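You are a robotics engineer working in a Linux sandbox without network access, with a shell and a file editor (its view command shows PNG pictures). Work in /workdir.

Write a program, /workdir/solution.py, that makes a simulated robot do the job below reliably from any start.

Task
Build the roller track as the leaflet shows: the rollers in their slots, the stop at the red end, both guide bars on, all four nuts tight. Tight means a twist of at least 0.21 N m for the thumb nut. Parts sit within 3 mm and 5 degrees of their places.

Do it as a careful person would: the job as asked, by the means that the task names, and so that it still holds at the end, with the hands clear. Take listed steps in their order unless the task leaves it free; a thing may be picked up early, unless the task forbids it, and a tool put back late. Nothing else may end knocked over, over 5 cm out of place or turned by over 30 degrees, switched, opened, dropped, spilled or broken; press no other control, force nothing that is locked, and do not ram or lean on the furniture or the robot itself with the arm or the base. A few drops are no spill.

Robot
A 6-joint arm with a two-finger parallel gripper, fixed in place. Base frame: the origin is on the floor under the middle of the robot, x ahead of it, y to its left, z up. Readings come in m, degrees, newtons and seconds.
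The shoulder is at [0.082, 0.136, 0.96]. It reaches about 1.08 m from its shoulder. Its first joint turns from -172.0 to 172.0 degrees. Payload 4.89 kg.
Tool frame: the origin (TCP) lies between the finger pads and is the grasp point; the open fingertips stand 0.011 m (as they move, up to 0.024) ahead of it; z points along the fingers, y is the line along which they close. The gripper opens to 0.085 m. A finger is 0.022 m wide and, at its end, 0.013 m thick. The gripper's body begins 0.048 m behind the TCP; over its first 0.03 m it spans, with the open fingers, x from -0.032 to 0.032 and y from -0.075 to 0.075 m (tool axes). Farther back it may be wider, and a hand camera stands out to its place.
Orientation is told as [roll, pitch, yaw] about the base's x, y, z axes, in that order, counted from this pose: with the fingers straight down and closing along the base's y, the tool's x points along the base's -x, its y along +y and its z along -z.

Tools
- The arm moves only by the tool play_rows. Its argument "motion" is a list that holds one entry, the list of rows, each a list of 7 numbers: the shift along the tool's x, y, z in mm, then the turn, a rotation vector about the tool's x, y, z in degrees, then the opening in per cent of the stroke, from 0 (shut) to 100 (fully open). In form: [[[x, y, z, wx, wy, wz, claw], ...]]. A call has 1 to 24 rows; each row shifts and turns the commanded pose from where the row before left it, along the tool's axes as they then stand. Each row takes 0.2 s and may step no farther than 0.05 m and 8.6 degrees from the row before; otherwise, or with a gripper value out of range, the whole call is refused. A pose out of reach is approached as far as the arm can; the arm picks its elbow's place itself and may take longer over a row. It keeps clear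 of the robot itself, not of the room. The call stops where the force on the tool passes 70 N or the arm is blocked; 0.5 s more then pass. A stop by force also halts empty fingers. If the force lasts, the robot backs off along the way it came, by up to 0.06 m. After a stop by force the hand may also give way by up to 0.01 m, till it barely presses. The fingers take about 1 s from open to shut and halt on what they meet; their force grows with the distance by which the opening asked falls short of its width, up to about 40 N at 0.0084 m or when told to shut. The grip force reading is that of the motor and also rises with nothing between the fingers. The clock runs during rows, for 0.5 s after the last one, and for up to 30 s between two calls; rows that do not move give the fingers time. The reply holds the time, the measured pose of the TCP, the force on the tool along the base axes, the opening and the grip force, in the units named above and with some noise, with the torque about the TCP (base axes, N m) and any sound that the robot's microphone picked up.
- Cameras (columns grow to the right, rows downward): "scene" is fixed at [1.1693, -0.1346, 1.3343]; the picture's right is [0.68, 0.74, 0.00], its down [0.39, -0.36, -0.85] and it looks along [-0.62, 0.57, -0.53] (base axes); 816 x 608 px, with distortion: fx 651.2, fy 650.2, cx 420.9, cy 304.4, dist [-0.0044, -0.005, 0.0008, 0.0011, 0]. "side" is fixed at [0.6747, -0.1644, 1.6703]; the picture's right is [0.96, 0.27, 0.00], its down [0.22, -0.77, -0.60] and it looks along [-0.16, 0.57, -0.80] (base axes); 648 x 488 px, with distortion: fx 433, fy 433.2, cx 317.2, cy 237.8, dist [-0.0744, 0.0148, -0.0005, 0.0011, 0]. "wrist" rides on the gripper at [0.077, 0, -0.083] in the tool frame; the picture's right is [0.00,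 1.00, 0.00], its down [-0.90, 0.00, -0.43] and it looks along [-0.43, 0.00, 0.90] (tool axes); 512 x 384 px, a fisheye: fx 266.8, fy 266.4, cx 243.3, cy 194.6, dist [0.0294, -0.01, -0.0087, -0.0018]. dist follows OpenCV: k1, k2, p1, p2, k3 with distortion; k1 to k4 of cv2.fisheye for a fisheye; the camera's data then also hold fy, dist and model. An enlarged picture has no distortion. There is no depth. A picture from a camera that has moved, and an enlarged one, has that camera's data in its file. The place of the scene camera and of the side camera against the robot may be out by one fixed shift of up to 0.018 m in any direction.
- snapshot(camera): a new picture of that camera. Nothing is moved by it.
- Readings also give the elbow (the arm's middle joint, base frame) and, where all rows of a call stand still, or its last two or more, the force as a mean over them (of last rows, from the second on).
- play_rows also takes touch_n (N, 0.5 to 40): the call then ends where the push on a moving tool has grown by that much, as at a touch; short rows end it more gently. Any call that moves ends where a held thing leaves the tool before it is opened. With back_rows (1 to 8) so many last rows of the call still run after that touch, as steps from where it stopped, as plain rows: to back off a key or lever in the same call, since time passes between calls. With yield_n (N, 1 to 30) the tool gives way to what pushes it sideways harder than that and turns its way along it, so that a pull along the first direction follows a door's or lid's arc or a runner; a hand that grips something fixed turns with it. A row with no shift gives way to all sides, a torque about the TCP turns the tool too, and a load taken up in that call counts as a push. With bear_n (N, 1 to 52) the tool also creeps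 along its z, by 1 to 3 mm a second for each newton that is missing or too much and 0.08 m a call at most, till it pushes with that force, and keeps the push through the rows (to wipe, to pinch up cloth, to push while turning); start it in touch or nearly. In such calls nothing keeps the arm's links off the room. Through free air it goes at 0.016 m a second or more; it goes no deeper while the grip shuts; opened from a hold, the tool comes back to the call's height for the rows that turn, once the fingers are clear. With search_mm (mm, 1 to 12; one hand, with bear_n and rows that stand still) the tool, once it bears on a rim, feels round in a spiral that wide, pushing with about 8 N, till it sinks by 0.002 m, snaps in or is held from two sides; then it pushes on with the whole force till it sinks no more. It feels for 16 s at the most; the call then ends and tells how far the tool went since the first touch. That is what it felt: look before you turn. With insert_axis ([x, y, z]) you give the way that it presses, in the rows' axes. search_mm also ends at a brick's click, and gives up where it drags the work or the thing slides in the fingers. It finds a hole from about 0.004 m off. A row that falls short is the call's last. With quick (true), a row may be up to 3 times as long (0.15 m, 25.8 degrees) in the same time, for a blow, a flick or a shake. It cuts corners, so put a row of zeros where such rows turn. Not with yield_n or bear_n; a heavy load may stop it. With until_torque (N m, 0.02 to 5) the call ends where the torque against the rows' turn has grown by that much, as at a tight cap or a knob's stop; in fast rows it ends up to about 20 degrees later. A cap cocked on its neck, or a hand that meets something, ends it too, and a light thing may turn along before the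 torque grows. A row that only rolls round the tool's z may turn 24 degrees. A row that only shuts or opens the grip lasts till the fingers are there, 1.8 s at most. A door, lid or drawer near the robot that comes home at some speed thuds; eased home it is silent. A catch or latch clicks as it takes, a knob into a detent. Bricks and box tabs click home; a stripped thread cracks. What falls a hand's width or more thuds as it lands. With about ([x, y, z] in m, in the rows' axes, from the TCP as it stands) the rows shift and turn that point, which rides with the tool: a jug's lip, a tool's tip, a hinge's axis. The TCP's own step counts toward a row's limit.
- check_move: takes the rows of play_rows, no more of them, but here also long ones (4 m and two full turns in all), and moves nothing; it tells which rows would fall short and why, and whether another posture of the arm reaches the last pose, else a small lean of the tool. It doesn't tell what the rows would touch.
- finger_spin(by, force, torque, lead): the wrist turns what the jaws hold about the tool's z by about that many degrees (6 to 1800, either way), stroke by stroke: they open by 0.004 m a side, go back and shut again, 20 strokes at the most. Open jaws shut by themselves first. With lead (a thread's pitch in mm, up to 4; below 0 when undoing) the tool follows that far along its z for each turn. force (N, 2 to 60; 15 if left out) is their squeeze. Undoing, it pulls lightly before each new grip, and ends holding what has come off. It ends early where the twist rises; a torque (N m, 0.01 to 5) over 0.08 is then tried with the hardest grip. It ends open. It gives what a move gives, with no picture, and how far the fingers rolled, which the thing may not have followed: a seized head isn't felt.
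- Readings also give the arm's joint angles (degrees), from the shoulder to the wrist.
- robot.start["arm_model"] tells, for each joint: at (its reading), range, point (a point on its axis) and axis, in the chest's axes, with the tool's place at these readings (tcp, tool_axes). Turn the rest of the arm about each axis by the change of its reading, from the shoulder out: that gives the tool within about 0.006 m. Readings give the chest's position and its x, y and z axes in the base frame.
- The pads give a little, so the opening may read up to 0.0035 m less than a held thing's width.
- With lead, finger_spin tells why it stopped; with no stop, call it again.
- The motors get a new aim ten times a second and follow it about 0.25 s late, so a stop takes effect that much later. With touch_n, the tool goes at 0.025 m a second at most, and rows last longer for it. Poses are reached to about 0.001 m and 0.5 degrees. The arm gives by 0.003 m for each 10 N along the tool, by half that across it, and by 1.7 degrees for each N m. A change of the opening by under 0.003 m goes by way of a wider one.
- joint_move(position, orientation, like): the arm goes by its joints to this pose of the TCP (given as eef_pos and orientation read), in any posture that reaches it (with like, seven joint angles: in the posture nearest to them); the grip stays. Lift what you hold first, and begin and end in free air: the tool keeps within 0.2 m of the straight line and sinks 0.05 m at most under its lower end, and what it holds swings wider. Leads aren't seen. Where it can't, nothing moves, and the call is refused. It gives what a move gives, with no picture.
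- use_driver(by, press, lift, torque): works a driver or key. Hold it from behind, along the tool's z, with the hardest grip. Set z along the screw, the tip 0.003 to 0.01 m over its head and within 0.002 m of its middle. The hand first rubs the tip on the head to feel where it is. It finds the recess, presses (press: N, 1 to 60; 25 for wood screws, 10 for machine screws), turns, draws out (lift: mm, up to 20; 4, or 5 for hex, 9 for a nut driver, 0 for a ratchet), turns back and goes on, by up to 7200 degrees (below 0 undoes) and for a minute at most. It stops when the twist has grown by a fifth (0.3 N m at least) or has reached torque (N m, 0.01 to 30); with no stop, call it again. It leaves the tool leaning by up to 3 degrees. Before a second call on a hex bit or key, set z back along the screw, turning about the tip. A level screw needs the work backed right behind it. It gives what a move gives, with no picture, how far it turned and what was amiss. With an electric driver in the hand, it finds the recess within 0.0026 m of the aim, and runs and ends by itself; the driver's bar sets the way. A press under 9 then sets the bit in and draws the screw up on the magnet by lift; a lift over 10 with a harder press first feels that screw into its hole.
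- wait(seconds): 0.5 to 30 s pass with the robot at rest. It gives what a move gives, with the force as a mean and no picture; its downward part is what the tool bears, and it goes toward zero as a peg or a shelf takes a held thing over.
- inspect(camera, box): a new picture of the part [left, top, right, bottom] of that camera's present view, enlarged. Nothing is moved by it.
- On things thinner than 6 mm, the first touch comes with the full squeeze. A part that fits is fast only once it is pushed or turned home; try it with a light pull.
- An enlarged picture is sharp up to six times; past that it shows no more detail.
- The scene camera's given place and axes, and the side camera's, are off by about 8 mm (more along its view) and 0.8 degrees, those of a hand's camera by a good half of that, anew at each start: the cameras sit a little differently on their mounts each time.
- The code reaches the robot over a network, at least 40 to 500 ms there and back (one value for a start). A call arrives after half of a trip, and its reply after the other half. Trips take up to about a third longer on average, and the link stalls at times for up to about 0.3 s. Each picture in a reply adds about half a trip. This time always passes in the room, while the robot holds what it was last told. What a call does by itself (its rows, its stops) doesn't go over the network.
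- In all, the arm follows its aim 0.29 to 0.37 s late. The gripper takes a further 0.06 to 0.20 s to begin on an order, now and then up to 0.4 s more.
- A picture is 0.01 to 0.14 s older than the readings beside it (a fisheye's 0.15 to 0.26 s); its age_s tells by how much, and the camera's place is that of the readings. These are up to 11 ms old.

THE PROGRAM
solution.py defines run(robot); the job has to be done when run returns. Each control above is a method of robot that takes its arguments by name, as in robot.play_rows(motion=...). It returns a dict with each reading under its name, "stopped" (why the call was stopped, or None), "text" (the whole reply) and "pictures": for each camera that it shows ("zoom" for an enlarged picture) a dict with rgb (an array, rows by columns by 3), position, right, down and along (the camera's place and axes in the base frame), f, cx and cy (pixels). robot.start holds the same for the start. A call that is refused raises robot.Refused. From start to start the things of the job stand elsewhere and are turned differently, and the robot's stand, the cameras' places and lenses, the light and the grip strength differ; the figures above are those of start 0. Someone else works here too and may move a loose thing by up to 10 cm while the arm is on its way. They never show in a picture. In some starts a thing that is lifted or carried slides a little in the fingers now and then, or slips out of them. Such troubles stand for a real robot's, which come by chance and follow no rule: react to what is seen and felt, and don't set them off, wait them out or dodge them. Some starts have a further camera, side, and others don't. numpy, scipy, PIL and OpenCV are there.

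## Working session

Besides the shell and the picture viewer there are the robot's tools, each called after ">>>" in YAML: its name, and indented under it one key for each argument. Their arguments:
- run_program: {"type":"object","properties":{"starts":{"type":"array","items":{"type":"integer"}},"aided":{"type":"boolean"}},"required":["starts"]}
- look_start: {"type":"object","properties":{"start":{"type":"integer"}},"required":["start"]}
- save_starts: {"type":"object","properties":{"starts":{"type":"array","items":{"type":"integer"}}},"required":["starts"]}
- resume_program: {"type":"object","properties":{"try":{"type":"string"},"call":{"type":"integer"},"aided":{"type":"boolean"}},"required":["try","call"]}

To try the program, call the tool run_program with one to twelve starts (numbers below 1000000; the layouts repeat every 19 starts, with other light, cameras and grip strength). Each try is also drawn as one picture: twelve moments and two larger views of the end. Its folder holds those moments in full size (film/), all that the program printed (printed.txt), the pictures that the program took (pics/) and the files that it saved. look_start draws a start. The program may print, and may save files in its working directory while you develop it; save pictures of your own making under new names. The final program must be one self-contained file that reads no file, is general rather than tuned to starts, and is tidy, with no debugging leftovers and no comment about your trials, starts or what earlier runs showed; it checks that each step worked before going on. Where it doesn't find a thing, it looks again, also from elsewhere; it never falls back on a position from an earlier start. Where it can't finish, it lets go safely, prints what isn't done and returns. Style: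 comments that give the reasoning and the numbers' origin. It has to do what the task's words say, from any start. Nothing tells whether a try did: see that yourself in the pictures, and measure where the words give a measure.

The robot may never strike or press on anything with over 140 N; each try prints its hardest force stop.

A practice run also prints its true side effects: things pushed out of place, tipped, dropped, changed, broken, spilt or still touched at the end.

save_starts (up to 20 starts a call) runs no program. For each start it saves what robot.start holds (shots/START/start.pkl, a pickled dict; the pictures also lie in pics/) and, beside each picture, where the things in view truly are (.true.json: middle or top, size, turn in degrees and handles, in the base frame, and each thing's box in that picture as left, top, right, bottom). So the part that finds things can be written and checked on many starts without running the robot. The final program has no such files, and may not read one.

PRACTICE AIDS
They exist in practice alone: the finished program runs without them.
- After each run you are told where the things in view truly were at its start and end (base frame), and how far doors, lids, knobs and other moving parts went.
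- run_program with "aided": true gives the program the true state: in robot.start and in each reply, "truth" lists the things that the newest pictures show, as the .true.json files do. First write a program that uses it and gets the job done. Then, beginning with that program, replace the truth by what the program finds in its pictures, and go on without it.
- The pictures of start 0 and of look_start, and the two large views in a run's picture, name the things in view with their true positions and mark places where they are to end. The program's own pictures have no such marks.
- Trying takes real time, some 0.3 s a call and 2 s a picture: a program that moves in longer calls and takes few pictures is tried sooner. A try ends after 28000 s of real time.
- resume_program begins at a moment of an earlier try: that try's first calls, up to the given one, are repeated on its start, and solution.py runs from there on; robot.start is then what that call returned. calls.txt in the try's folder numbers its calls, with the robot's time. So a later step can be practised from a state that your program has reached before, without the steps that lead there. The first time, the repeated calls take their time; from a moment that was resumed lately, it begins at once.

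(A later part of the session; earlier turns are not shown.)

View /workdir/view/a.png

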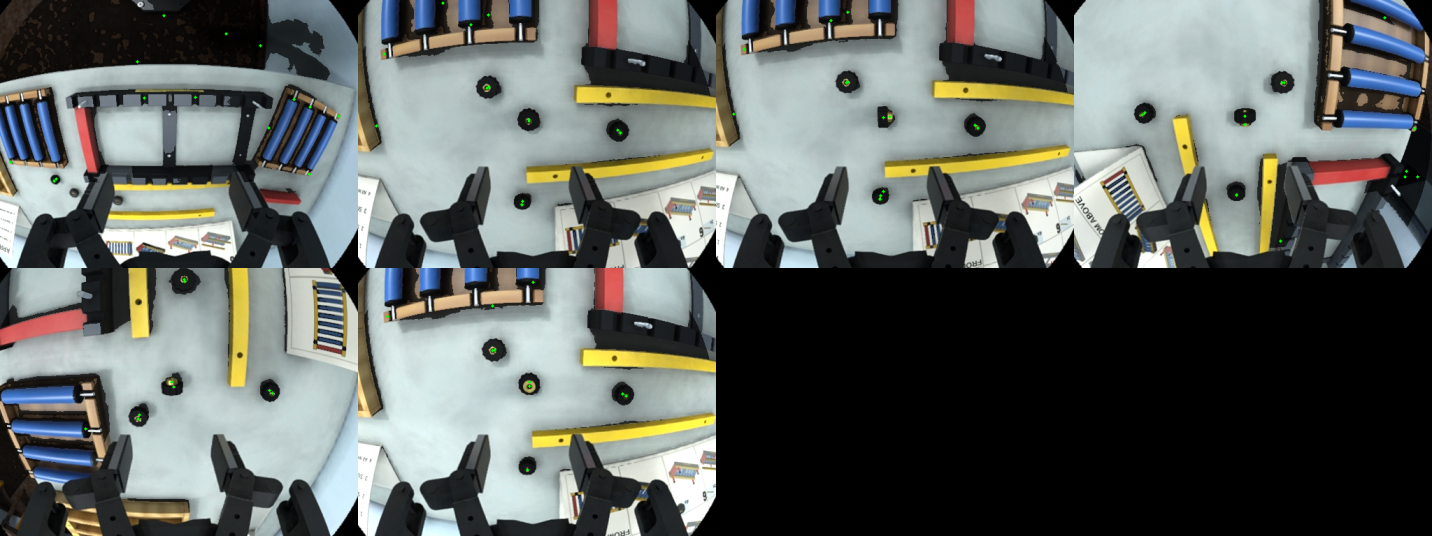

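```bash
cd /workdir && wc -l src/*.py && cat src/00_head.py src/10_camera.py src/20_arm.py
```

```text
  154 src/00_head.py
  112 src/10_camera.py
  154 src/20_arm.py
  334 src/25_parts.py
  158 src/30_frame.py
  108 src/40_room.py
  231 src/50_bench.py
  180 src/55_pick.py
  246 src/60_job.py
 1677 total
"""Builds the roller track: eight rollers, the end stop, two guide bars, four thumb nuts.

The wrist camera is first calibrated on the track's frame, which also gives the frame's place.
Each part is then found, looked at again just before the grasp, measured once more in the
hand, set in by touch, and checked in a picture. Lengths are in m, angles in degrees.
"""
import itertools
from contextlib import suppress
from dataclasses import dataclass
from functools import cached_property

import cv2
import numpy as np
from scipy import ndimage
from scipy.optimize import least_squares
from scipy.spatial.transform import Rotation

MM = 0.001
UP = np.array([0.0, 0.0, 1.0])
BENCH_HEIGHT = 0.74  # a standard bench; only the first guess of the calibration

# The frame, measured in close pictures. Its axes: origin on the bench under its middle,
# x toward the red end, z up.
SLOT_X = np.arange(-4, 5) * 45 * MM  # eight roller slots, then the stop's
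SLOT_FLOOR = 32 * MM
RAIL_Y, RAIL_HALF_WIDTH, RAIL_HALF_LENGTH, RAIL_TOP = 91 * MM, 11 * MM, 200 * MM, 45 * MM
RAIL_INNER = RAIL_Y - RAIL_HALF_WIDTH
STUD_X, STUD_TOP = 157.5 * MM, 74 * MM
STOP_TOP, BAR_TOP = 74 * MM, 61 * MM  # when they are built in
THREAD_START = 67 * MM  # a nut's foot drops this low on its stud before the thread takes it
CROSS_PIECES = [(-170 * MM, 15 * MM, 5.5 * MM), (0.0, 15 * MM, 5.5 * MM),  # x, half width, top
                (180 * MM, 12 * MM, SLOT_FLOOR)]  # the last is the red one


class Failure(Exception):
    """The job cannot be finished."""


class Mishap(Exception):
    """A step went wrong, and may be begun again."""


# ---------------------------------------------------------------------------- geometry

def unit(vector):
    return vector / np.maximum(np.linalg.norm(vector, axis=-1, keepdims=True), 1e-12)


def wrap(angle):
    return (angle + 180.0) % 360.0 - 180.0


def turn(axis, angle):
    return Rotation.from_rotvec(np.asarray(axis, float) * angle, degrees=True).as_matrix()


def heading(vector):
    return np.degrees(np.arctan2(vector[1], vector[0]))


def level(angle):
    """The level unit vector with this heading."""
    return turn(UP, angle)[:, 0]


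def swing(start, end):
    """The rotation vector of the shortest turn from one direction to another."""
    axis = np.cross(start, end)
    return unit(axis) * np.degrees(np.arctan2(np.linalg.norm(axis), np.dot(start, end)))


def soften(misses, scale):
    """Misses whose squares grow only slowly beyond scale, so that stray points count little."""
    return np.sign(misses) * scale * np.sqrt(np.log1p((misses / scale) ** 2))


class Pose:
    """A place p and axes R (as columns); it maps its own coordinates to the outer ones."""

    def __init__(self, p, R):
        self.p, self.R = np.array(p, float), np.array(R, float)

    def __call__(self, points):
        return np.asarray(points, float) @ self.R.T + self.p

    def __matmul__(self, other):
        return Pose(self(other.p), self.R @ other.R)

    def inverse(self):
        return Pose(-self.R.T @ self.p, self.R.T)

    def local(self, points):
        return (np.asarray(points, float) - self.p) @ self.R

    def shifted(self, shift):
        return Pose(self.p + shift, self.R)

    def raised(self, height):
        return self.shifted(height * UP)

    def nudged(self, step):
        """Shifted (mm) and turned (degrees) along its own axes."""
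        return self @ Pose(np.asarray(step[:3]) * MM, turn(step[3:], 1.0))


ORIGIN = Pose([0, 0, 0], np.eye(3))
FINGERS_DOWN = np.diag([-1.0, 1.0, -1.0])


def tool_axes(yaw, lean=(0.0, 0.0, 0.0)):
    """Fingers down and the camera looking toward yaw, then leaned by a rotation vector."""
    return turn(lean, 1.0) @ turn(UP, yaw) @ FINGERS_DOWN


def lean_toward(direction, angle):
    """The lean that swings the fingertips toward this heading."""
    return np.cross(-UP, level(direction)) * angle


def box(xs, ys, zs):
    return np.array(list(itertools.product(xs, ys, zs)), float)


def rounded_box(half, radius):
    corner = np.asarray(half) - radius + radius * unit(box((0, 1), (0, 1), (0, 1))[1:])
    return np.vstack([signs * corner for signs in box((-1, 1), (-1, 1), (-1, 1))])


def cylinder(radius, half_length, axis):
    """Two rings of points; the axis is x (0) or z (2)."""
    rings = [[radius * np.cos(a), radius * np.sin(a), z] for z in (-half_length, half_length)
             for a in np.arange(32) * np.pi / 16]
    return np.roll(rings, 1 if axis == 0 else 0, axis=1)


# ---------------------------------------------------------------------------- the hand

FULL_OPENING = 85.6 * MM
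FINGER_HALF_WIDTH, FINGER_THICKNESS = 11 * MM, 13 * MM


def tip_reach(opening):
    """How far the fingertips stand ahead of the TCP, found by touching the bench."""
    return np.interp(opening / MM, [0, 15, 30, 43, 60, 85], [23.9, 24.2, 23.6, 22.1, 18.8, 10.8]) * MM


def hand_outline(opening):
    """Convex bodies that cover the hand in the wrist camera's picture, in the tool's axes."""
    inner, tip = opening / 2 / MM, tip_reach(opening) / MM
    finger = box((-11.5, 11.5), (inner - 0.3, inner + 15), (tip - 38, tip + 1))
    knuckle = box((-19, 19), (inner + 4, inner + 34), (tip - 50, tip - 32))
    links = np.vstack([box((-19, 19), (inner + 3, inner + 45), (tip - 45,)), box((-19, 19), (8, 78), (-60,))])
    palm = box((-32, 15), (-40, 40), (-60, -50))
    return [body * [1, side, 1] * MM for body in (finger, knuckle, links) for side in (-1, 1)] + [palm * MM]
# ---------------------------------------------------------------------------- pictures

class View:
    """A picture with its camera; the camera's axes are right, down and along."""

    def __init__(self, picture, tint=(1.0, 1.0, 1.0)):
        self.tint = np.asarray(tint, np.float32)  # the bench's colour, which counts as grey
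        self.tool, self.opening = None, 0.0  # the hand, in a picture of the wrist camera
        self.rgb = np.ascontiguousarray(picture["rgb"])
        axes = np.array([picture["right"], picture["down"], picture["along"]], float).T
        self.stated = Pose(picture["position"], Rotation.from_matrix(axes).as_matrix())
        self.camera = self.stated
        self.focal = np.array([picture["f"], picture.get("fy", picture["f"])])
        self.centre = np.array([picture["cx"], picture["cy"]])
        # The fixed cameras only give a first hint, so their slight distortion is ignored.
        self.fisheye = np.array(picture["dist"]) if picture.get("model") == "fisheye" else None
        self.size = np.array(self.rgb.shape[1::-1])

    def _bend(self, angle):
        return angle * (1 + np.polyval([*self.fisheye[::-1], 0.0], angle ** 2))

    def project(self, points, camera=None):
        seen = (camera or self.camera).local(points)
        flat, depth = seen[..., :2], seen[..., 2:]
        if self.fisheye is None:
            return flat / np.maximum(depth, MM) * self.focal + self.centre
        angle = np.arctan2(np.linalg.norm(flat, axis=-1, keepdims=True), depth)
        return unit(flat) * self._bend(np.minimum(angle, 1.3)) * self.focal + self.centre

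    def flatten(self, pixels):
        """Where the pixels' rays meet the plane one unit ahead of the camera."""
        flat = (np.asarray(pixels, float) - self.centre) / self.focal
        if self.fisheye is None:
            return flat
        radius = np.linalg.norm(flat, axis=-1, keepdims=True)
        angle = radius
        for _ in range(6):
            angle = angle + radius - self._bend(angle)
        return unit(flat) * np.tan(np.minimum(angle, 1.3))

    def rays(self, pixels):
        flat = self.flatten(pixels)
        return unit(np.concatenate([flat, np.ones_like(flat[..., :1])], axis=-1)) @ self.camera.R.T

    def at_height(self, pixels, height):
        rays = self.rays(pixels)
        drop = np.minimum(rays[..., 2:], -0.05)  # rays to the horizon end far away
        return self.camera.p + rays * (height - self.camera.p[2]) / drop

    def inside(self, pixels, margin=2):
        return np.all((pixels >= margin) & (pixels <= self.size - 1 - margin), axis=-1)

    def sees(self, points, margin=2):
        pixels = self.project(points)
        column, row = np.moveaxis(np.clip(np.round(pixels), 0, self.size - 1).astype(int), -1, 0)
        return self.inside(pixels, margin) & ~self.hidden[row, column]

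    @cached_property
    def balanced(self):
        return cv2.GaussianBlur(self.rgb.astype(np.float32), (0, 0), 0.7) / self.tint

    @cached_property
    def hidden(self):
        """Where the hand or the lens's rim covers the picture."""
        mask = np.zeros(self.size[::-1], np.uint8)
        if self.fisheye is not None:
            rows, columns = np.indices(mask.shape)
            mask[np.hypot(columns - self.centre[0], rows - self.centre[1]) > self.focal[0]] = 1
        if self.tool is not None:
            for corners in hand_outline(self.opening):
                self.paint(mask, self.tool(corners))
        return mask > 0

    @cached_property
    def colours(self):
        """Masks by the ratios of red and blue to green, which shade and brightness don't alter."""
        red, green, blue = np.moveaxis(np.log(self.balanced + 6), 2, 0)  # 6 calms dark pixels
        warm, cool = red - green, blue - green
        light, grey = self.balanced.mean(axis=2), np.hypot(warm, cool) < 0.2
        bench = np.percentile(light[grey & ~self.hidden], 60) if np.any(grey & ~self.hidden) else 0.0
        masks = {"blue": cool - warm > 0.42,
                 "red": warm + 0.6 * cool > 0.45,
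                 "yellow": (cool < -0.4) & (warm < -0.29 * cool),
                 "brass": (warm - cool > 0.2) & (cool < -0.12),
                 "paper": (warm > 0.035) & (np.abs(cool) < 0.12),
                 "grey": grey, "bare": grey & (light > 0.65 * bench),
                 "black": (np.hypot(warm, cool) < 0.35) & (light < 0.58 * bench)}
        return {name: mask & ~self.hidden for name, mask in masks.items()}

    def paint(self, mask, corners, value=1):
        """Fills the picture of the convex body with these corners."""
        pixels = np.clip(self.project(corners), -4000, 4000)
        if self.fisheye is not None:  # straight edges bend, so follow them in steps
            ring = corners[cv2.convexHull(pixels.astype(np.float32), returnPoints=False)[:, 0]]
            pixels = self.project(np.linspace(ring, np.roll(ring, -1, axis=0), 9, axis=1))
            cv2.fillPoly(mask, [np.round(pixels.reshape(-1, 2)).astype(np.int32)], value)
        else:
            cv2.fillConvexPoly(mask, cv2.convexHull(np.round(pixels).astype(np.int32)), value)
        return mask

    def cover(self, corners):
        return self.paint(np.zeros(self.size[::-1], np.uint8), corners) > 0


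def sample(image, pixels):
    """The image's values at a 2-D array of pixels, interpolated; 0 outside."""
    pixels = np.clip(pixels, -9, 9999).astype(np.float32)
    return cv2.remap(image, pixels[..., 0], pixels[..., 1], cv2.INTER_LINEAR)


def widened(mask, pixels):
    return cv2.dilate(mask.astype(np.uint8), np.ones((2 * pixels + 1,) * 2, np.uint8)) > 0
# ---------------------------------------------------------------------------- the arm

def split(R):
    """The yaw and the lean of these tool axes; the inverse of tool_axes."""
    lean = swing(-UP, R[:, 2])
    return heading((turn(lean, -1.0) @ R @ FINGERS_DOWN)[:, 0]), lean


class Arm:
    """Straight moves of the tool, the grip, and pictures of the wrist camera."""

    def __init__(self, robot):
        self.robot, self.claw = robot, 100.0
        self._note(robot.start)
        self.rim = View(robot.start["pictures"]["wrist"])  # the lens, for aiming enlargements
        self.lens = self.pose.inverse() @ self.rim.stated
        self.mount = ORIGIN  # the camera's true pose within its stated one, once calibrated
        self.tint = np.ones(3)
        # The links' lengths, from the joints' axes in the robot's own model.
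        model = robot.start["arm_model"]
        points, axes = np.array(model["point"]), np.array(model["axis"])
        self.shoulder = points[0] + robot.start["chest position"]
        self.sideways = (model["tcp"] - points[0]) @ axes[1]
        in_plane = points - np.outer(points @ axes[1], axes[1])
        self.span = sum(np.linalg.norm(in_plane[i] - in_plane[j]) for i, j in ((1, 3), (3, 4)))
        self.wrist_link = np.linalg.norm(np.cross(points[6] - points[5], axes[6]))
        self.hand_length = (model["tcp"] - points[5]) @ axes[6]

    def _note(self, reply):
        self.reply, self.width = reply, reply["grip_width"]
        if "passed its limit" in (reply.get("stopped") or ""):  # DEV
            import traceback  # DEV
            log("FORCE", [f.name for f in traceback.extract_stack()[-6:]], reply["time_s"])  # DEV
        self.force = np.array(reply.get("mean force", reply["contact_force"]), float)
        turned = Rotation.from_euler("xyz", reply["orientation"], degrees=True).as_matrix()
        self.pose = Pose(reply["eef_pos"], turned @ FINGERS_DOWN)
        return reply

    def posture(self, pose):
        """The first and the last joint's angle at this pose, and the reach left to spare."""
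        wrist = pose([0, 0, -self.hand_length]) - self.shoulder
        radius = max(np.hypot(*wrist[:2]), 2 * self.sideways)
        first = heading(wrist) - np.degrees(np.arcsin(self.sideways / radius))
        link = unit(np.cross(pose.R[:, 2], level(first + 90)))
        inner = wrist - self.sideways * level(first + 90) - self.wrist_link * link
        last = -heading(pose.R.T @ -link)
        return first, last, self.span - np.linalg.norm(inner)

    def reaches(self, pose):
        """A nearly straight arm moves poorly, so 8 mm of the reach stay unused."""
        _, last, spare = self.posture(pose)
        return spare > 8 * MM and abs(last) < 168

    def within_reach(self, pose):
        """The pose, drawn toward the shoulder as far as the arm needs it."""
        inward = -level(heading(pose.p - self.shoulder))
        for _ in range(3):
            pose = pose.shifted(inward * max(0.0, 10 * MM - self.posture(pose)[2]))
        return pose

    def play(self, steps, **options):
        """Plays steps (mm, degrees) with the present grip; gives why it stopped, or None."""
        rows = [[*map(float, step), float(self.claw)] for step in steps]
        for start in range(0, len(rows), 24):
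            if self._note(self.robot.play_rows(motion=[rows[start:start + 24]], **options))["stopped"]:
                break
        return self.reply["stopped"]

    def steps(self, targets, stride):
        """Steps through the targets, turning the way that keeps the last joint in its range."""
        steps, start = [], self.pose
        for target in targets:
            (yaw, lean), (end_yaw, end_lean) = split(start.R), split(target.R)
            (first, last, _), (end_first, end_last, _) = self.posture(start), self.posture(target)
            by_joints = (end_first - first) - (end_last - last)
            spin = by_joints + wrap(end_yaw - yaw - by_joints)
            angle = np.hypot(spin, np.linalg.norm(end_lean - lean))
            count = int(np.ceil(max(np.linalg.norm(target.p - start.p) / stride, angle / 8, 1e-9)))
            here = start
            for share in np.arange(1, count + 1) / count:
                there = Pose(start.p + share * (target.p - start.p),
                             tool_axes(yaw + share * spin, lean + share * (end_lean - lean)))
                step = here.inverse() @ there
                steps.append([*step.p / MM, *Rotation.from_matrix(step.R).as_rotvec(degrees=True)])
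                here = there
            start = target
        return steps

    def move(self, *targets, stride=45 * MM):
        """Moves through free air, and comes to rest."""
        stopped = self.play(self.steps(targets, stride) + [np.zeros(6)] * 2)
        if stopped or np.linalg.norm(self.pose.p - targets[-1].p) > 15 * MM:
            raise Mishap(stopped or "a move fell short")

    def settle(self, target, tolerance=0.3 * MM):
        """The joints stick by about a millimetre, but the readings are true: correct by them."""
        for _ in range(5):
            miss = target.inverse() @ self.pose
            angle = Rotation.from_matrix(miss.R).magnitude()
            if np.hypot(*miss.p[:2]) < tolerance > abs(miss.p[2]) / 2 and angle * 0.1 < tolerance:
                break
            self.move(target, stride=10 * MM)

    def back_off(self, distance):
        self.move(self.within_reach(self.pose.nudged([0, 0, -distance / MM, 0, 0, 0])), stride=15 * MM)

    def feel(self, target, force):
        """Moves slowly toward the target until the push grows by force; says if it did."""
        return bool(self.play(self.steps([target], 5 * MM), touch_n=force))

    def grip(self, opening):
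        self.claw = float(np.clip(100 * opening / FULL_OPENING, 0, 100))
        return self.play([np.zeros(6)] * 3)

    def search(self, radius):
        """Bears down on the rim of a hole, and feels round for the hole."""
        self.play([np.zeros(6)] * 3, bear_n=6, search_mm=radius / MM, insert_axis=(-UP @ self.pose.R).tolist())

    def spin(self, angle):
        """Spins a nut with a light grip; gives why it stopped early, or None.

        The fingers let go after each quarter turn, so they need hardly follow the thread down.
        """
        self._note(self.robot.finger_spin(by=angle, force=15, torque=0.08, lead=0.2))
        self.claw = 100 * self.width / FULL_OPENING
        return self.reply["stopped"]

    def turn_until(self, angle, torque):
        """Turns clockwise at 10 degrees a second; says if the twist reached this torque."""
        twist = np.mean([self.robot.wait(seconds=0.5)["ft_torque"][2] for _ in range(4)])  # it is noisy
        stopped = self.play([[0, 0, 0, 0, 0, 2]] * (angle // 2), until_torque=max(0.1, float(torque - twist)))
        return "torque" in (stopped or "")

    def _view(self, picture):
        view = View(picture, self.tint)
        view.camera = view.stated @ self.mount
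        view.tool, view.opening = view.stated @ self.lens.inverse(), self.width
        return view

    def picture(self):
        return self._view(self.robot.snapshot(camera="wrist")["pictures"]["wrist"])

    def close_up(self, point, half):
        """An enlarged picture round this point, half so many pixels to each side."""
        pixel = self.rim.project(np.asarray(point), self.pose @ self.lens @ self.mount)
        pixel = np.clip(pixel, half, self.rim.size - half).astype(int)
        area = [int(edge) for edge in (*(pixel - half), *(pixel + half))]
        return self._view(self.robot.inspect(camera="wrist", box=area)["pictures"]["zoom"])

    def vantage(self, point, height, yaw, slant=10.0, lean=0.0):
        """The tool pose whose camera sees the point from this height, slant degrees ahead."""
        R = tool_axes(yaw, lean_toward(yaw, lean))
        camera = point + height * (UP - np.tan(np.radians(slant)) * level(yaw))
        return Pose(camera - R @ self.lens.p, R)
```

```bash
cd /workdir && cat src/25_parts.py
```

```text
# ---------------------------------------------------------------------------- the parts

@dataclass(eq=False)
class Kind:
    """A kind of part. Its axes: origin in its middle, x along it, z up."""
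    name: str
    colour: str
    body: np.ndarray  # the convex body of that colour
    half: np.ndarray  # half its whole length, width and height
    tips: float  # how high over its middle the fingertips are to grip it
    grips: tuple  # where along it it may be gripped, the best first
    pitch: float  # how far the hand may lean along it,
    roll: float  # and across it
    entry: float = 0.0  # how far above its place it is still clear of the frame


ROLLER = Kind("roller", "blue", cylinder(12.5 * MM, 73 * MM, 0), np.array([98, 12.5, 12.5]) * MM,
              -7 * MM, (0, 20 * MM, 40 * MM, 55 * MM), 30, 16, 25 * MM)
STOP = Kind("end stop", "red", rounded_box((78, 7.9, 21), 1.8) * MM, np.array([98, 8, 21]) * MM,
            -2 * MM, (0, 20 * MM, 40 * MM), 30, 24, 17 * MM)
# The fingers must come down between two rollers, which lie 45 mm apart.
BAR = Kind("guide bar", "yellow", box((-200, 200), (-10, 10), (-8, 8)) * MM, np.array([200, 10, 8]) * MM,
           -5 * MM, (67.5 * MM, 112.5 * MM), 0, 8, 33 * MM)
# A nut is as dark as the frame and the fingers, so it is known by the brass ring in its top.
NUT = Kind("thumb nut", "brass", cylinder(4.5 * MM, 0, 2) + 9 * MM * UP, np.array([14, 14, 9]) * MM,
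           -4 * MM, (0,), 50, 0, 11 * MM)
KNOB = cylinder(13.5 * MM, 6 * MM, 2) + 3 * MM * UP  # a nut's black knob,
COLLAR = cylinder(8 * MM, 3 * MM, 2) - 6 * MM * UP  # and the brass collar under it
# A nut that has fallen may rest on the rims of both, on its side or upside down.
NUT_ATTITUDES = [turn(UP, yaw) @ turn((0, 1, 0), tilt) for tilt in range(0, 181, 45)
                 for yaw in range(0, 360, 15 if tilt % 180 else 360)]
NUT_MATCH = 250  # mm2; a nut gives 400 to 700
# The stop or a bar may fall on its side. Its axes then still have z up.
TIPPED = {STOP: Kind("end stop", "red", STOP.body[:, [0, 2, 1]], STOP.half[[0, 2, 1]], 1 * MM, (0,), 0, 0),
          BAR: Kind("guide bar", "yellow", BAR.body[:, [0, 2, 1]], BAR.half[[0, 2, 1]],
                    3 * MM, (0, 40 * MM, 80 * MM), 0, 0)}


def upright(pose):
    return pose.R[2, 2] > 0.99


def strips(view, colour, height, length, width):
    """Straight strips of this colour, taken to lie at this height."""
    labels, count = ndimage.label(view.colours[colour])
    found = []
    for label in np.flatnonzero(np.bincount(labels.ravel())[1:] > 120) + 1:
        pixels = np.argwhere(labels == label)[:, ::-1]
        points = view.at_height(pixels[::1 + len(pixels) // 3000], height)[:, :2]
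        points = points[np.linalg.norm(points - view.camera.p[:2], axis=1) < 2.5]
        enough = max(40, len(points) // 6)
        while len(points) > enough:  # parts that touch make one patch: peel them off in turn
            best = np.zeros(len(points), bool)
            for angle in range(0, 180, 2):
                across = points @ level(angle)[:2]
                order = np.sort(across)
                start = order[np.argmax(np.searchsorted(order, order + width) - np.arange(len(order)))]
                if np.sum((across >= start) & (across < start + width)) > best.sum():
                    best = (across >= start) & (across < start + width)
            middle = points[best].mean(axis=0)
            axis = np.linalg.svd(points[best] - middle, full_matrices=False)[2][0]
            along, across = (points - middle) @ axis, (points - middle) @ [-axis[1], axis[0]]
            low, high = np.percentile(along[best], [0.3, 99.7])
            if 0.4 * length < high - low < 1.5 * length and across[best].std() > 3.5 * MM:
                middle += axis * (low + high) / 2
                found.append(Pose([*middle, height], turn(UP, heading(axis))))
            points = points[~best & (np.abs(across) > 0.7 * width)]
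    return found


def spots(view, mask, height, least, most):
    """The middles of the mask's patches that have a radius in this range at this height."""
    labels, _ = ndimage.label(mask)
    found = []
    for label, window in enumerate(ndimage.find_objects(labels), 1):
        pixels = np.argwhere(labels[window] == label)[:, ::-1] + [window[1].start, window[0].start]
        points = view.at_height(pixels, height)
        if least < np.linalg.norm(points - points.mean(axis=0), axis=1).max() < most:
            found.append(points.mean(axis=0))
    return found


def rings(view, height):
    """Small brass spots at this height in the middle of a grey disc that stands out dark."""
    light = view.balanced.mean(axis=2)
    circle = cylinder(1.0, 0, 2)[None, :32]
    found = []
    for middle in spots(view, widened(view.colours["brass"], 1), height, 2 * MM, 11 * MM):
        disc, beyond = (view.project(middle + circle * radius * MM) for radius in (9.5, 24))
        darkest, dark = np.percentile(sample(light, disc), [15, 85])
        if (sample(view.colours["grey"] * 1.0, disc).mean() > 0.85 and darkest > 0.5 * dark
                and np.mean(sample(light, beyond) > 1.15 * dark) > 0.4):
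            found.append(middle)
    return found


def match_nut(view, middle):
    """Lays a drawing of a nut in each attitude on the black and the brass near this point.

    Gives for each how well it covers them (mm2, brass counting double), and on which ray.
    """
    step, reach, half = 0.5 * MM, 28, 36  # the drawing's pixel; in pixels, its play and its size
    plane = Pose(middle, turn(swing(UP, unit(view.camera.p - middle)), 1.0))
    xs, ys = np.meshgrid(*[np.arange(-reach - half, reach + half + 1) * step] * 2)
    masks = np.dstack([view.colours["black"], view.colours["brass"]]).astype(np.float32)
    seen = 2 * sample(masks, view.project(plane(np.dstack([xs, ys, 0 * xs])))) - 1
    scores, rays = [], []
    for attitude in NUT_ATTITUDES:
        axes = plane.R.T @ attitude
        layers = [(COLLAR, (0, 2)), (KNOB, (1, 0)), (NUT.body, (0, 2))]
        drawing = np.zeros((2 * half + 1, 2 * half + 1, 2), np.float32)
        for body, weights in layers if axes[2, 2] > 0 else layers[1::-1]:  # the farthest first
            corners = np.round(body @ axes[:2].T / step + half).astype(np.int32)
            cv2.fillConvexPoly(drawing, cv2.convexHull(corners), weights)
        _, best, _, at = cv2.minMaxLoc(cv2.matchTemplate(seen, drawing, cv2.TM_CCORR))
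        scores.append(best * (step / MM) ** 2)
        rays.append(unit(plane([*(np.array(at) - reach) * step, 0]) - view.camera.p))
    return np.array(scores), rays


def fallen_nuts(view, height):
    """The brass or black spots at this height on which a drawing of a nut fits."""
    black = ndimage.binary_opening(view.colours["black"], iterations=2)
    found = (spots(view, view.colours["brass"], height, 4 * MM, 14 * MM)
             + spots(view, black, height, 9 * MM, 22 * MM))
    return [Pose(middle, np.eye(3)) for middle in found if match_nut(view, middle)[0].max() > NUT_MATCH]


def sight(view, kind, height):
    """Rough poses of the parts of this kind in a view, if their middles lie at this height."""
    if kind is NUT:
        return [Pose(top - NUT.half[2] * UP, np.eye(3)) for top in rings(view, height + NUT.half[2])]
    return strips(view, kind.colour, height, 2 * kind.body[:, 0].max(), 2.6 * kind.half[1:].max())


def outline_points(view, kind, pose):
    """Points on the rim of the part's colour near where it should be, to a fraction of a pixel."""
    mask = view.colours[kind.colour]
    labels, _ = ndimage.label(mask)
    touched = np.bincount(labels[view.cover(pose(kind.body))], minlength=1)
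    touched[0] = 0
    mask = ndimage.binary_fill_holes(np.isin(labels, np.flatnonzero(touched > 0.1 * touched.max())))
    rim = mask & ~ndimage.binary_erosion(mask, border_value=1) & ~widened(view.hidden, 4)
    rim &= view.cover(pose(kind.body + np.sign(kind.body) * [30 * MM, 10 * MM, 0]))
    pixels = np.argwhere(rim)[:, ::-1].astype(float)
    pixels = pixels[view.inside(pixels, 5)]
    pixels = pixels[::1 + 2 * (len(pixels) // 700)]  # an odd stride takes from both sides
    if len(pixels) < 20:
        return np.zeros((0, 2))
    # A mask's rim depends on the colours beside it; the steepest change across it does not.
    soft = cv2.GaussianBlur(mask.astype(np.float32), (0, 0), 2.0)
    outward = -unit(sample(np.dstack(np.gradient(soft)[::-1]), pixels[None])[0])
    steps = np.arange(-2.5, 4.1, 0.5)
    profile = sample(view.balanced, pixels[:, None] + outward[:, None] * steps[:, None])
    profile -= 0.8 * profile.mean(axis=2, keepdims=True)  # grey edges near by must not draw it off
    change = np.linalg.norm(np.gradient(profile, axis=1), axis=2)
    weight = np.maximum(change - 0.7 * change.max(axis=1, keepdims=True), 0) + 1e-6
    return pixels + outward * (weight @ steps / weight.sum(axis=1))[:, None]


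def hull_misses(corners, rays):
    """How far (mm) rays pass outside a convex body; all in the camera's axes."""
    flat = corners[:, :2] / np.maximum(corners[:, 2:], 5 * MM)
    ring = corners[cv2.convexHull(flat.astype(np.float32), returnPoints=False)[:, 0]]
    normals = unit(np.cross(np.roll(ring, -1, axis=0), ring))  # of the planes through the rim
    return np.max(rays @ normals.T, axis=1) * np.linalg.norm(corners.mean(axis=0)) / MM


def outline_misses(view, flat, kind, pose):
    """How far (mm) the rays through the flattened points pass outside the part's colour."""
    rays = unit(np.column_stack([flat, np.ones(len(flat))]))
    if kind is ROLLER:  # its blue ends at the black caps, on the side that faces the camera
        eye, rays = pose.local(view.camera.p), rays @ view.camera.R.T @ pose.R
        half, radius = kind.body.max(axis=0)[:2]
        slant = np.linalg.norm(rays[:, 1:], axis=1)
        nearest = -(rays[:, 1:] @ eye[1:]) / slant ** 2
        aside = np.linalg.norm(eye[1:] + nearest[:, None] * rays[:, 1:], axis=1)
        met = nearest - np.sqrt(np.maximum(radius ** 2 - aside ** 2, (0.3 * radius) ** 2)) / slant
        return np.maximum(aside - radius, (np.abs(eye[0] + met * rays[:, 0]) - half) * slant) / MM
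    # A box's side may lie in deep shade, and then the rim of its top is what shows.
    whole, top = (hull_misses(view.camera.local(pose(body)), rays)
                  for body in (kind.body, kind.body[kind.body[:, 2] > 0]))
    return np.where(np.abs(top) < np.abs(whole), top, whole)


def fit_part(kind, views, guess, spread):
    """The pose whose outline lies best on the part's in all the views, and its mean miss (mm).

    spread says how far (mm, degrees) the part may be from the guess along its own axes.
    Where no pose fits, it gives None for the pose.
    """
    def misses(step, scale):
        pose = guess.nudged(step[:6])
        # A view's points share their errors, so each view counts as about ten measurements.
        found = [soften(outline_misses(view, flat, kind, pose) - step[6], scale) * np.sqrt(10 / len(flat))
                 for view, flat in outlines]
        return np.concatenate(found + [0.2 * step / spread])

    outlines = [(view, view.flatten(outline_points(view, kind, guess))) for view in views]
    if min(len(flat) for _, flat in outlines) < 20:
        return None, np.inf
    spread = np.array([*spread, 0.15])  # blur makes the whole outline a little fat or thin
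    # Only the ends tell the place along the part, and only from near by: try a range first.
    slides = [np.array([x, 0, 0, 0, 0, 0, 0.0]) for x in np.linspace(-2, 2, 17) * spread[0]]
    fits = []
    for step in sorted(slides, key=lambda step: np.sum(misses(step, 3.0)[:-7] ** 2))[:2]:
        for scale in (3.0, 1.0, 0.4):
            result = least_squares(misses, step, args=(scale,), max_nfev=25, x_scale=spread)
            step = result.x
        fits.append((result.cost, len(fits), step))
    pose, misfit = guess.nudged(min(fits)[2][:6]), 0.0
    for view, flat in outlines:
        place = view.cover(pose(kind.body)) & ~view.hidden
        miss = np.abs(outline_misses(view, flat, kind, pose))
        if place.sum() < 100 or view.colours[kind.colour][place].mean() < 0.6 or np.median(miss) > 1.5:
            return None, np.inf
        misfit += np.minimum(miss, 2.0).mean() / len(outlines)
    return pose, misfit


def slide_to_hole(view, bar):
    """The bar slid along itself so that a hole lies where this view shows one, or None.

    Its ends are too far apart for one close picture, and the holes are what has to fit.
    """
    nearest = np.sign(bar.local(view.camera.p)[0]) * STUD_X
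    xs, ys = np.meshgrid(nearest + np.arange(-30, 30, 0.25) * MM, np.arange(-7, 7.1, 0.25) * MM)
    points = bar(np.dstack([xs, ys, np.full_like(xs, BAR.half[2])]))
    pixels, seen = view.project(points), view.sees(points)
    colour = sample(view.balanced, pixels)
    yellow = colour[..., 1] - colour[..., 2]  # low in the hole's shade and in what shows through it
    labels, count = ndimage.label(seen & (yellow < 0.6 * np.median(yellow[seen]))) if seen.any() else (0, 0)
    for label in range(1, count + 1):
        low, high = xs[labels == label].min(), xs[labels == label].max()
        if 6 * MM < high - low < 9.5 * MM and np.ptp(ys[labels == label]) < 10 * MM:
            return bar.shifted(((low + high) / 2 - nearest) * bar.R[:, 0])
    return None


def slide_to_ring(view, nut):
    """The nut slid across itself so that its brass ring lies where this view shows it, or None."""
    step = 0.15 * MM
    xs, ys = np.meshgrid(*[np.arange(-110, 111) * step] * 2)
    colour = np.log(sample(view.balanced, view.project(nut(np.dstack([xs, ys, 0 * xs + NUT.half[2]])))) + 6)
    brass = np.clip((colour[..., 0] - colour[..., 2]) / 0.4, 0, 1)
    radius = np.hypot(xs, ys)[65:-65, 65:-65] / MM
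    # The bore shows more or less of its brass wall, so only the ring's outer rim is matched.
    ring, beyond = (3.3 < radius) & (radius < 4.5), (4.5 <= radius) & (radius < 6.5)
    match = cv2.matchTemplate(brass, (ring / ring.sum() - beyond / beyond.sum()).astype(np.float32), cv2.TM_CCORR)
    _, best, _, at = cv2.minMaxLoc(match)
    nut = Pose(nut([*(np.array(at) - 65) * step, 0]), nut.R)
    top = view.project(nut(NUT.body * [2, 2, 1]))[None]  # the yellow of a bar is not ringed in grey
    log("ring", best, float(sample(view.colours["grey"] * 1.0, top).mean()))  # DEV
    return nut if best > 0.3 and sample(view.colours["grey"] * 1.0, top).mean() > 0.5 else None


def measure(kind, views, guess, spread):
    """The pose of a part that is known to lie near the guess, or None."""
    if kind is NUT:
        return slide_to_ring(views[-1], guess) if upright(guess) else guess
    part, _ = fit_part(kind, views, guess, spread)
    return slide_to_hole(views[-1], part) if kind is BAR and part is not None else part


def on_ray(view, pose, height):
    """The level pose at this height that shows at the same spot of the view."""
    return Pose(view.at_height(view.project(pose.p), height), turn(UP, heading(pose.R[:, 0])))


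def crossing(views, rays, lowest):
    """Where the rays of two views meet; a point that is nearly as low as it can be is put there."""
    eye = views[0].camera.p
    distance = np.linalg.lstsq(np.column_stack([rays[0], -rays[1]]), views[1].camera.p - eye, rcond=None)[0][0]
    if eye[2] + distance * rays[0][2] < lowest + 3.5 * MM:
        distance = (lowest - eye[2]) / rays[0][2]
    return eye + distance * rays[0]


def study_nut(views, rough, bench):
    """The pose of a nut from two views, or None. Where it stands upright, its ring tells it best."""
    trials = [[match_nut(view, on_ray(views[0], rough, bench + height).p) for view in views]
              for height in (0.01, 0.035, 0.06)]
    (scores, first), (others, second) = max(trials, key=lambda trial: np.max(trial[0][0] + trial[1][0]))
    scores = (scores + others) / 2
    best = 0 if scores[0] > 0.85 * scores.max() else np.argmax(scores)
    log("  nut", int(best), int(scores[0]), int(scores[1:].max()), int(np.argmax(scores[1:]) + 1))  # DEV
    attitude = NUT_ATTITUDES[best]
    depth = -np.min(np.vstack([KNOB, COLLAR]) @ attitude[2])
    nut = Pose(crossing(views, [first[best], second[best]], bench + depth), attitude)
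    if best:
        return nut if scores[best] > NUT_MATCH else None
    seen = [slide_to_ring(view, nut) for view in views]
    if None in seen:
        return None
    rays = [unit(nut(NUT.half[2] * UP) - view.camera.p) for view, nut in zip(views, seen)]
    return Pose(crossing(views, rays, bench + 2 * depth) - depth * UP, attitude)


def study(kind, views, rough, bench):
    """How a loose part lies, from two views: its kind as it lies, and its pose or None.

    It is tried upright and on its side, on the bench and on top of other things.
    """
    if kind is NUT:
        return kind, study_nut(views, rough, bench)
    found, best, least = kind, None, 1.0
    for rise, lying in itertools.product((8 * MM * (kind is ROLLER), 0.025, 0.045), (kind, TIPPED.get(kind))):
        if lying is not None and least > 0.35:  # the outline is no sharper than that
            guess = on_ray(views[0], rough, bench + lying.half[2] + rise)
            part, misfit = fit_part(lying, views, guess, [8, 5, 8, 0.01 if kind is ROLLER else 1, 4, 5])
            log("  trial", lying is kind, rise, misfit)  # DEV
            if misfit < least:
                found, best, least = lying, part, misfit
    if best is not None and best.p[2] < bench + found.half[2] + 2.5 * MM:
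        best = on_ray(views[0], best, bench + found.half[2])
    return found, best


def squared(kind, held):
    """A part's pose in the tool's axes once the flat pads have centred and straightened it."""
    side = np.array([0.0, np.sign(held.R[1, 1]), 0.0])
    R = held.R if kind is NUT else turn(swing(held.R[:, 1], side), 1.0) @ held.R
    return Pose(held.p * [1, 0, 1], R)


def apart(kind, one, other):
    """How far two sightings are apart; a long part may be seen only in part."""
    along, across, _ = np.abs(one.local(other.p))
    return np.hypot(max(0.0, along - 0.5 * kind.half[0] * (kind is BAR)), across)


def same_part(kind, one, other):
    along, across, _ = np.abs(one.local(other.p))
    return along < 1.2 * kind.half[0] and across < 1.6 * kind.half[1:].max()
```

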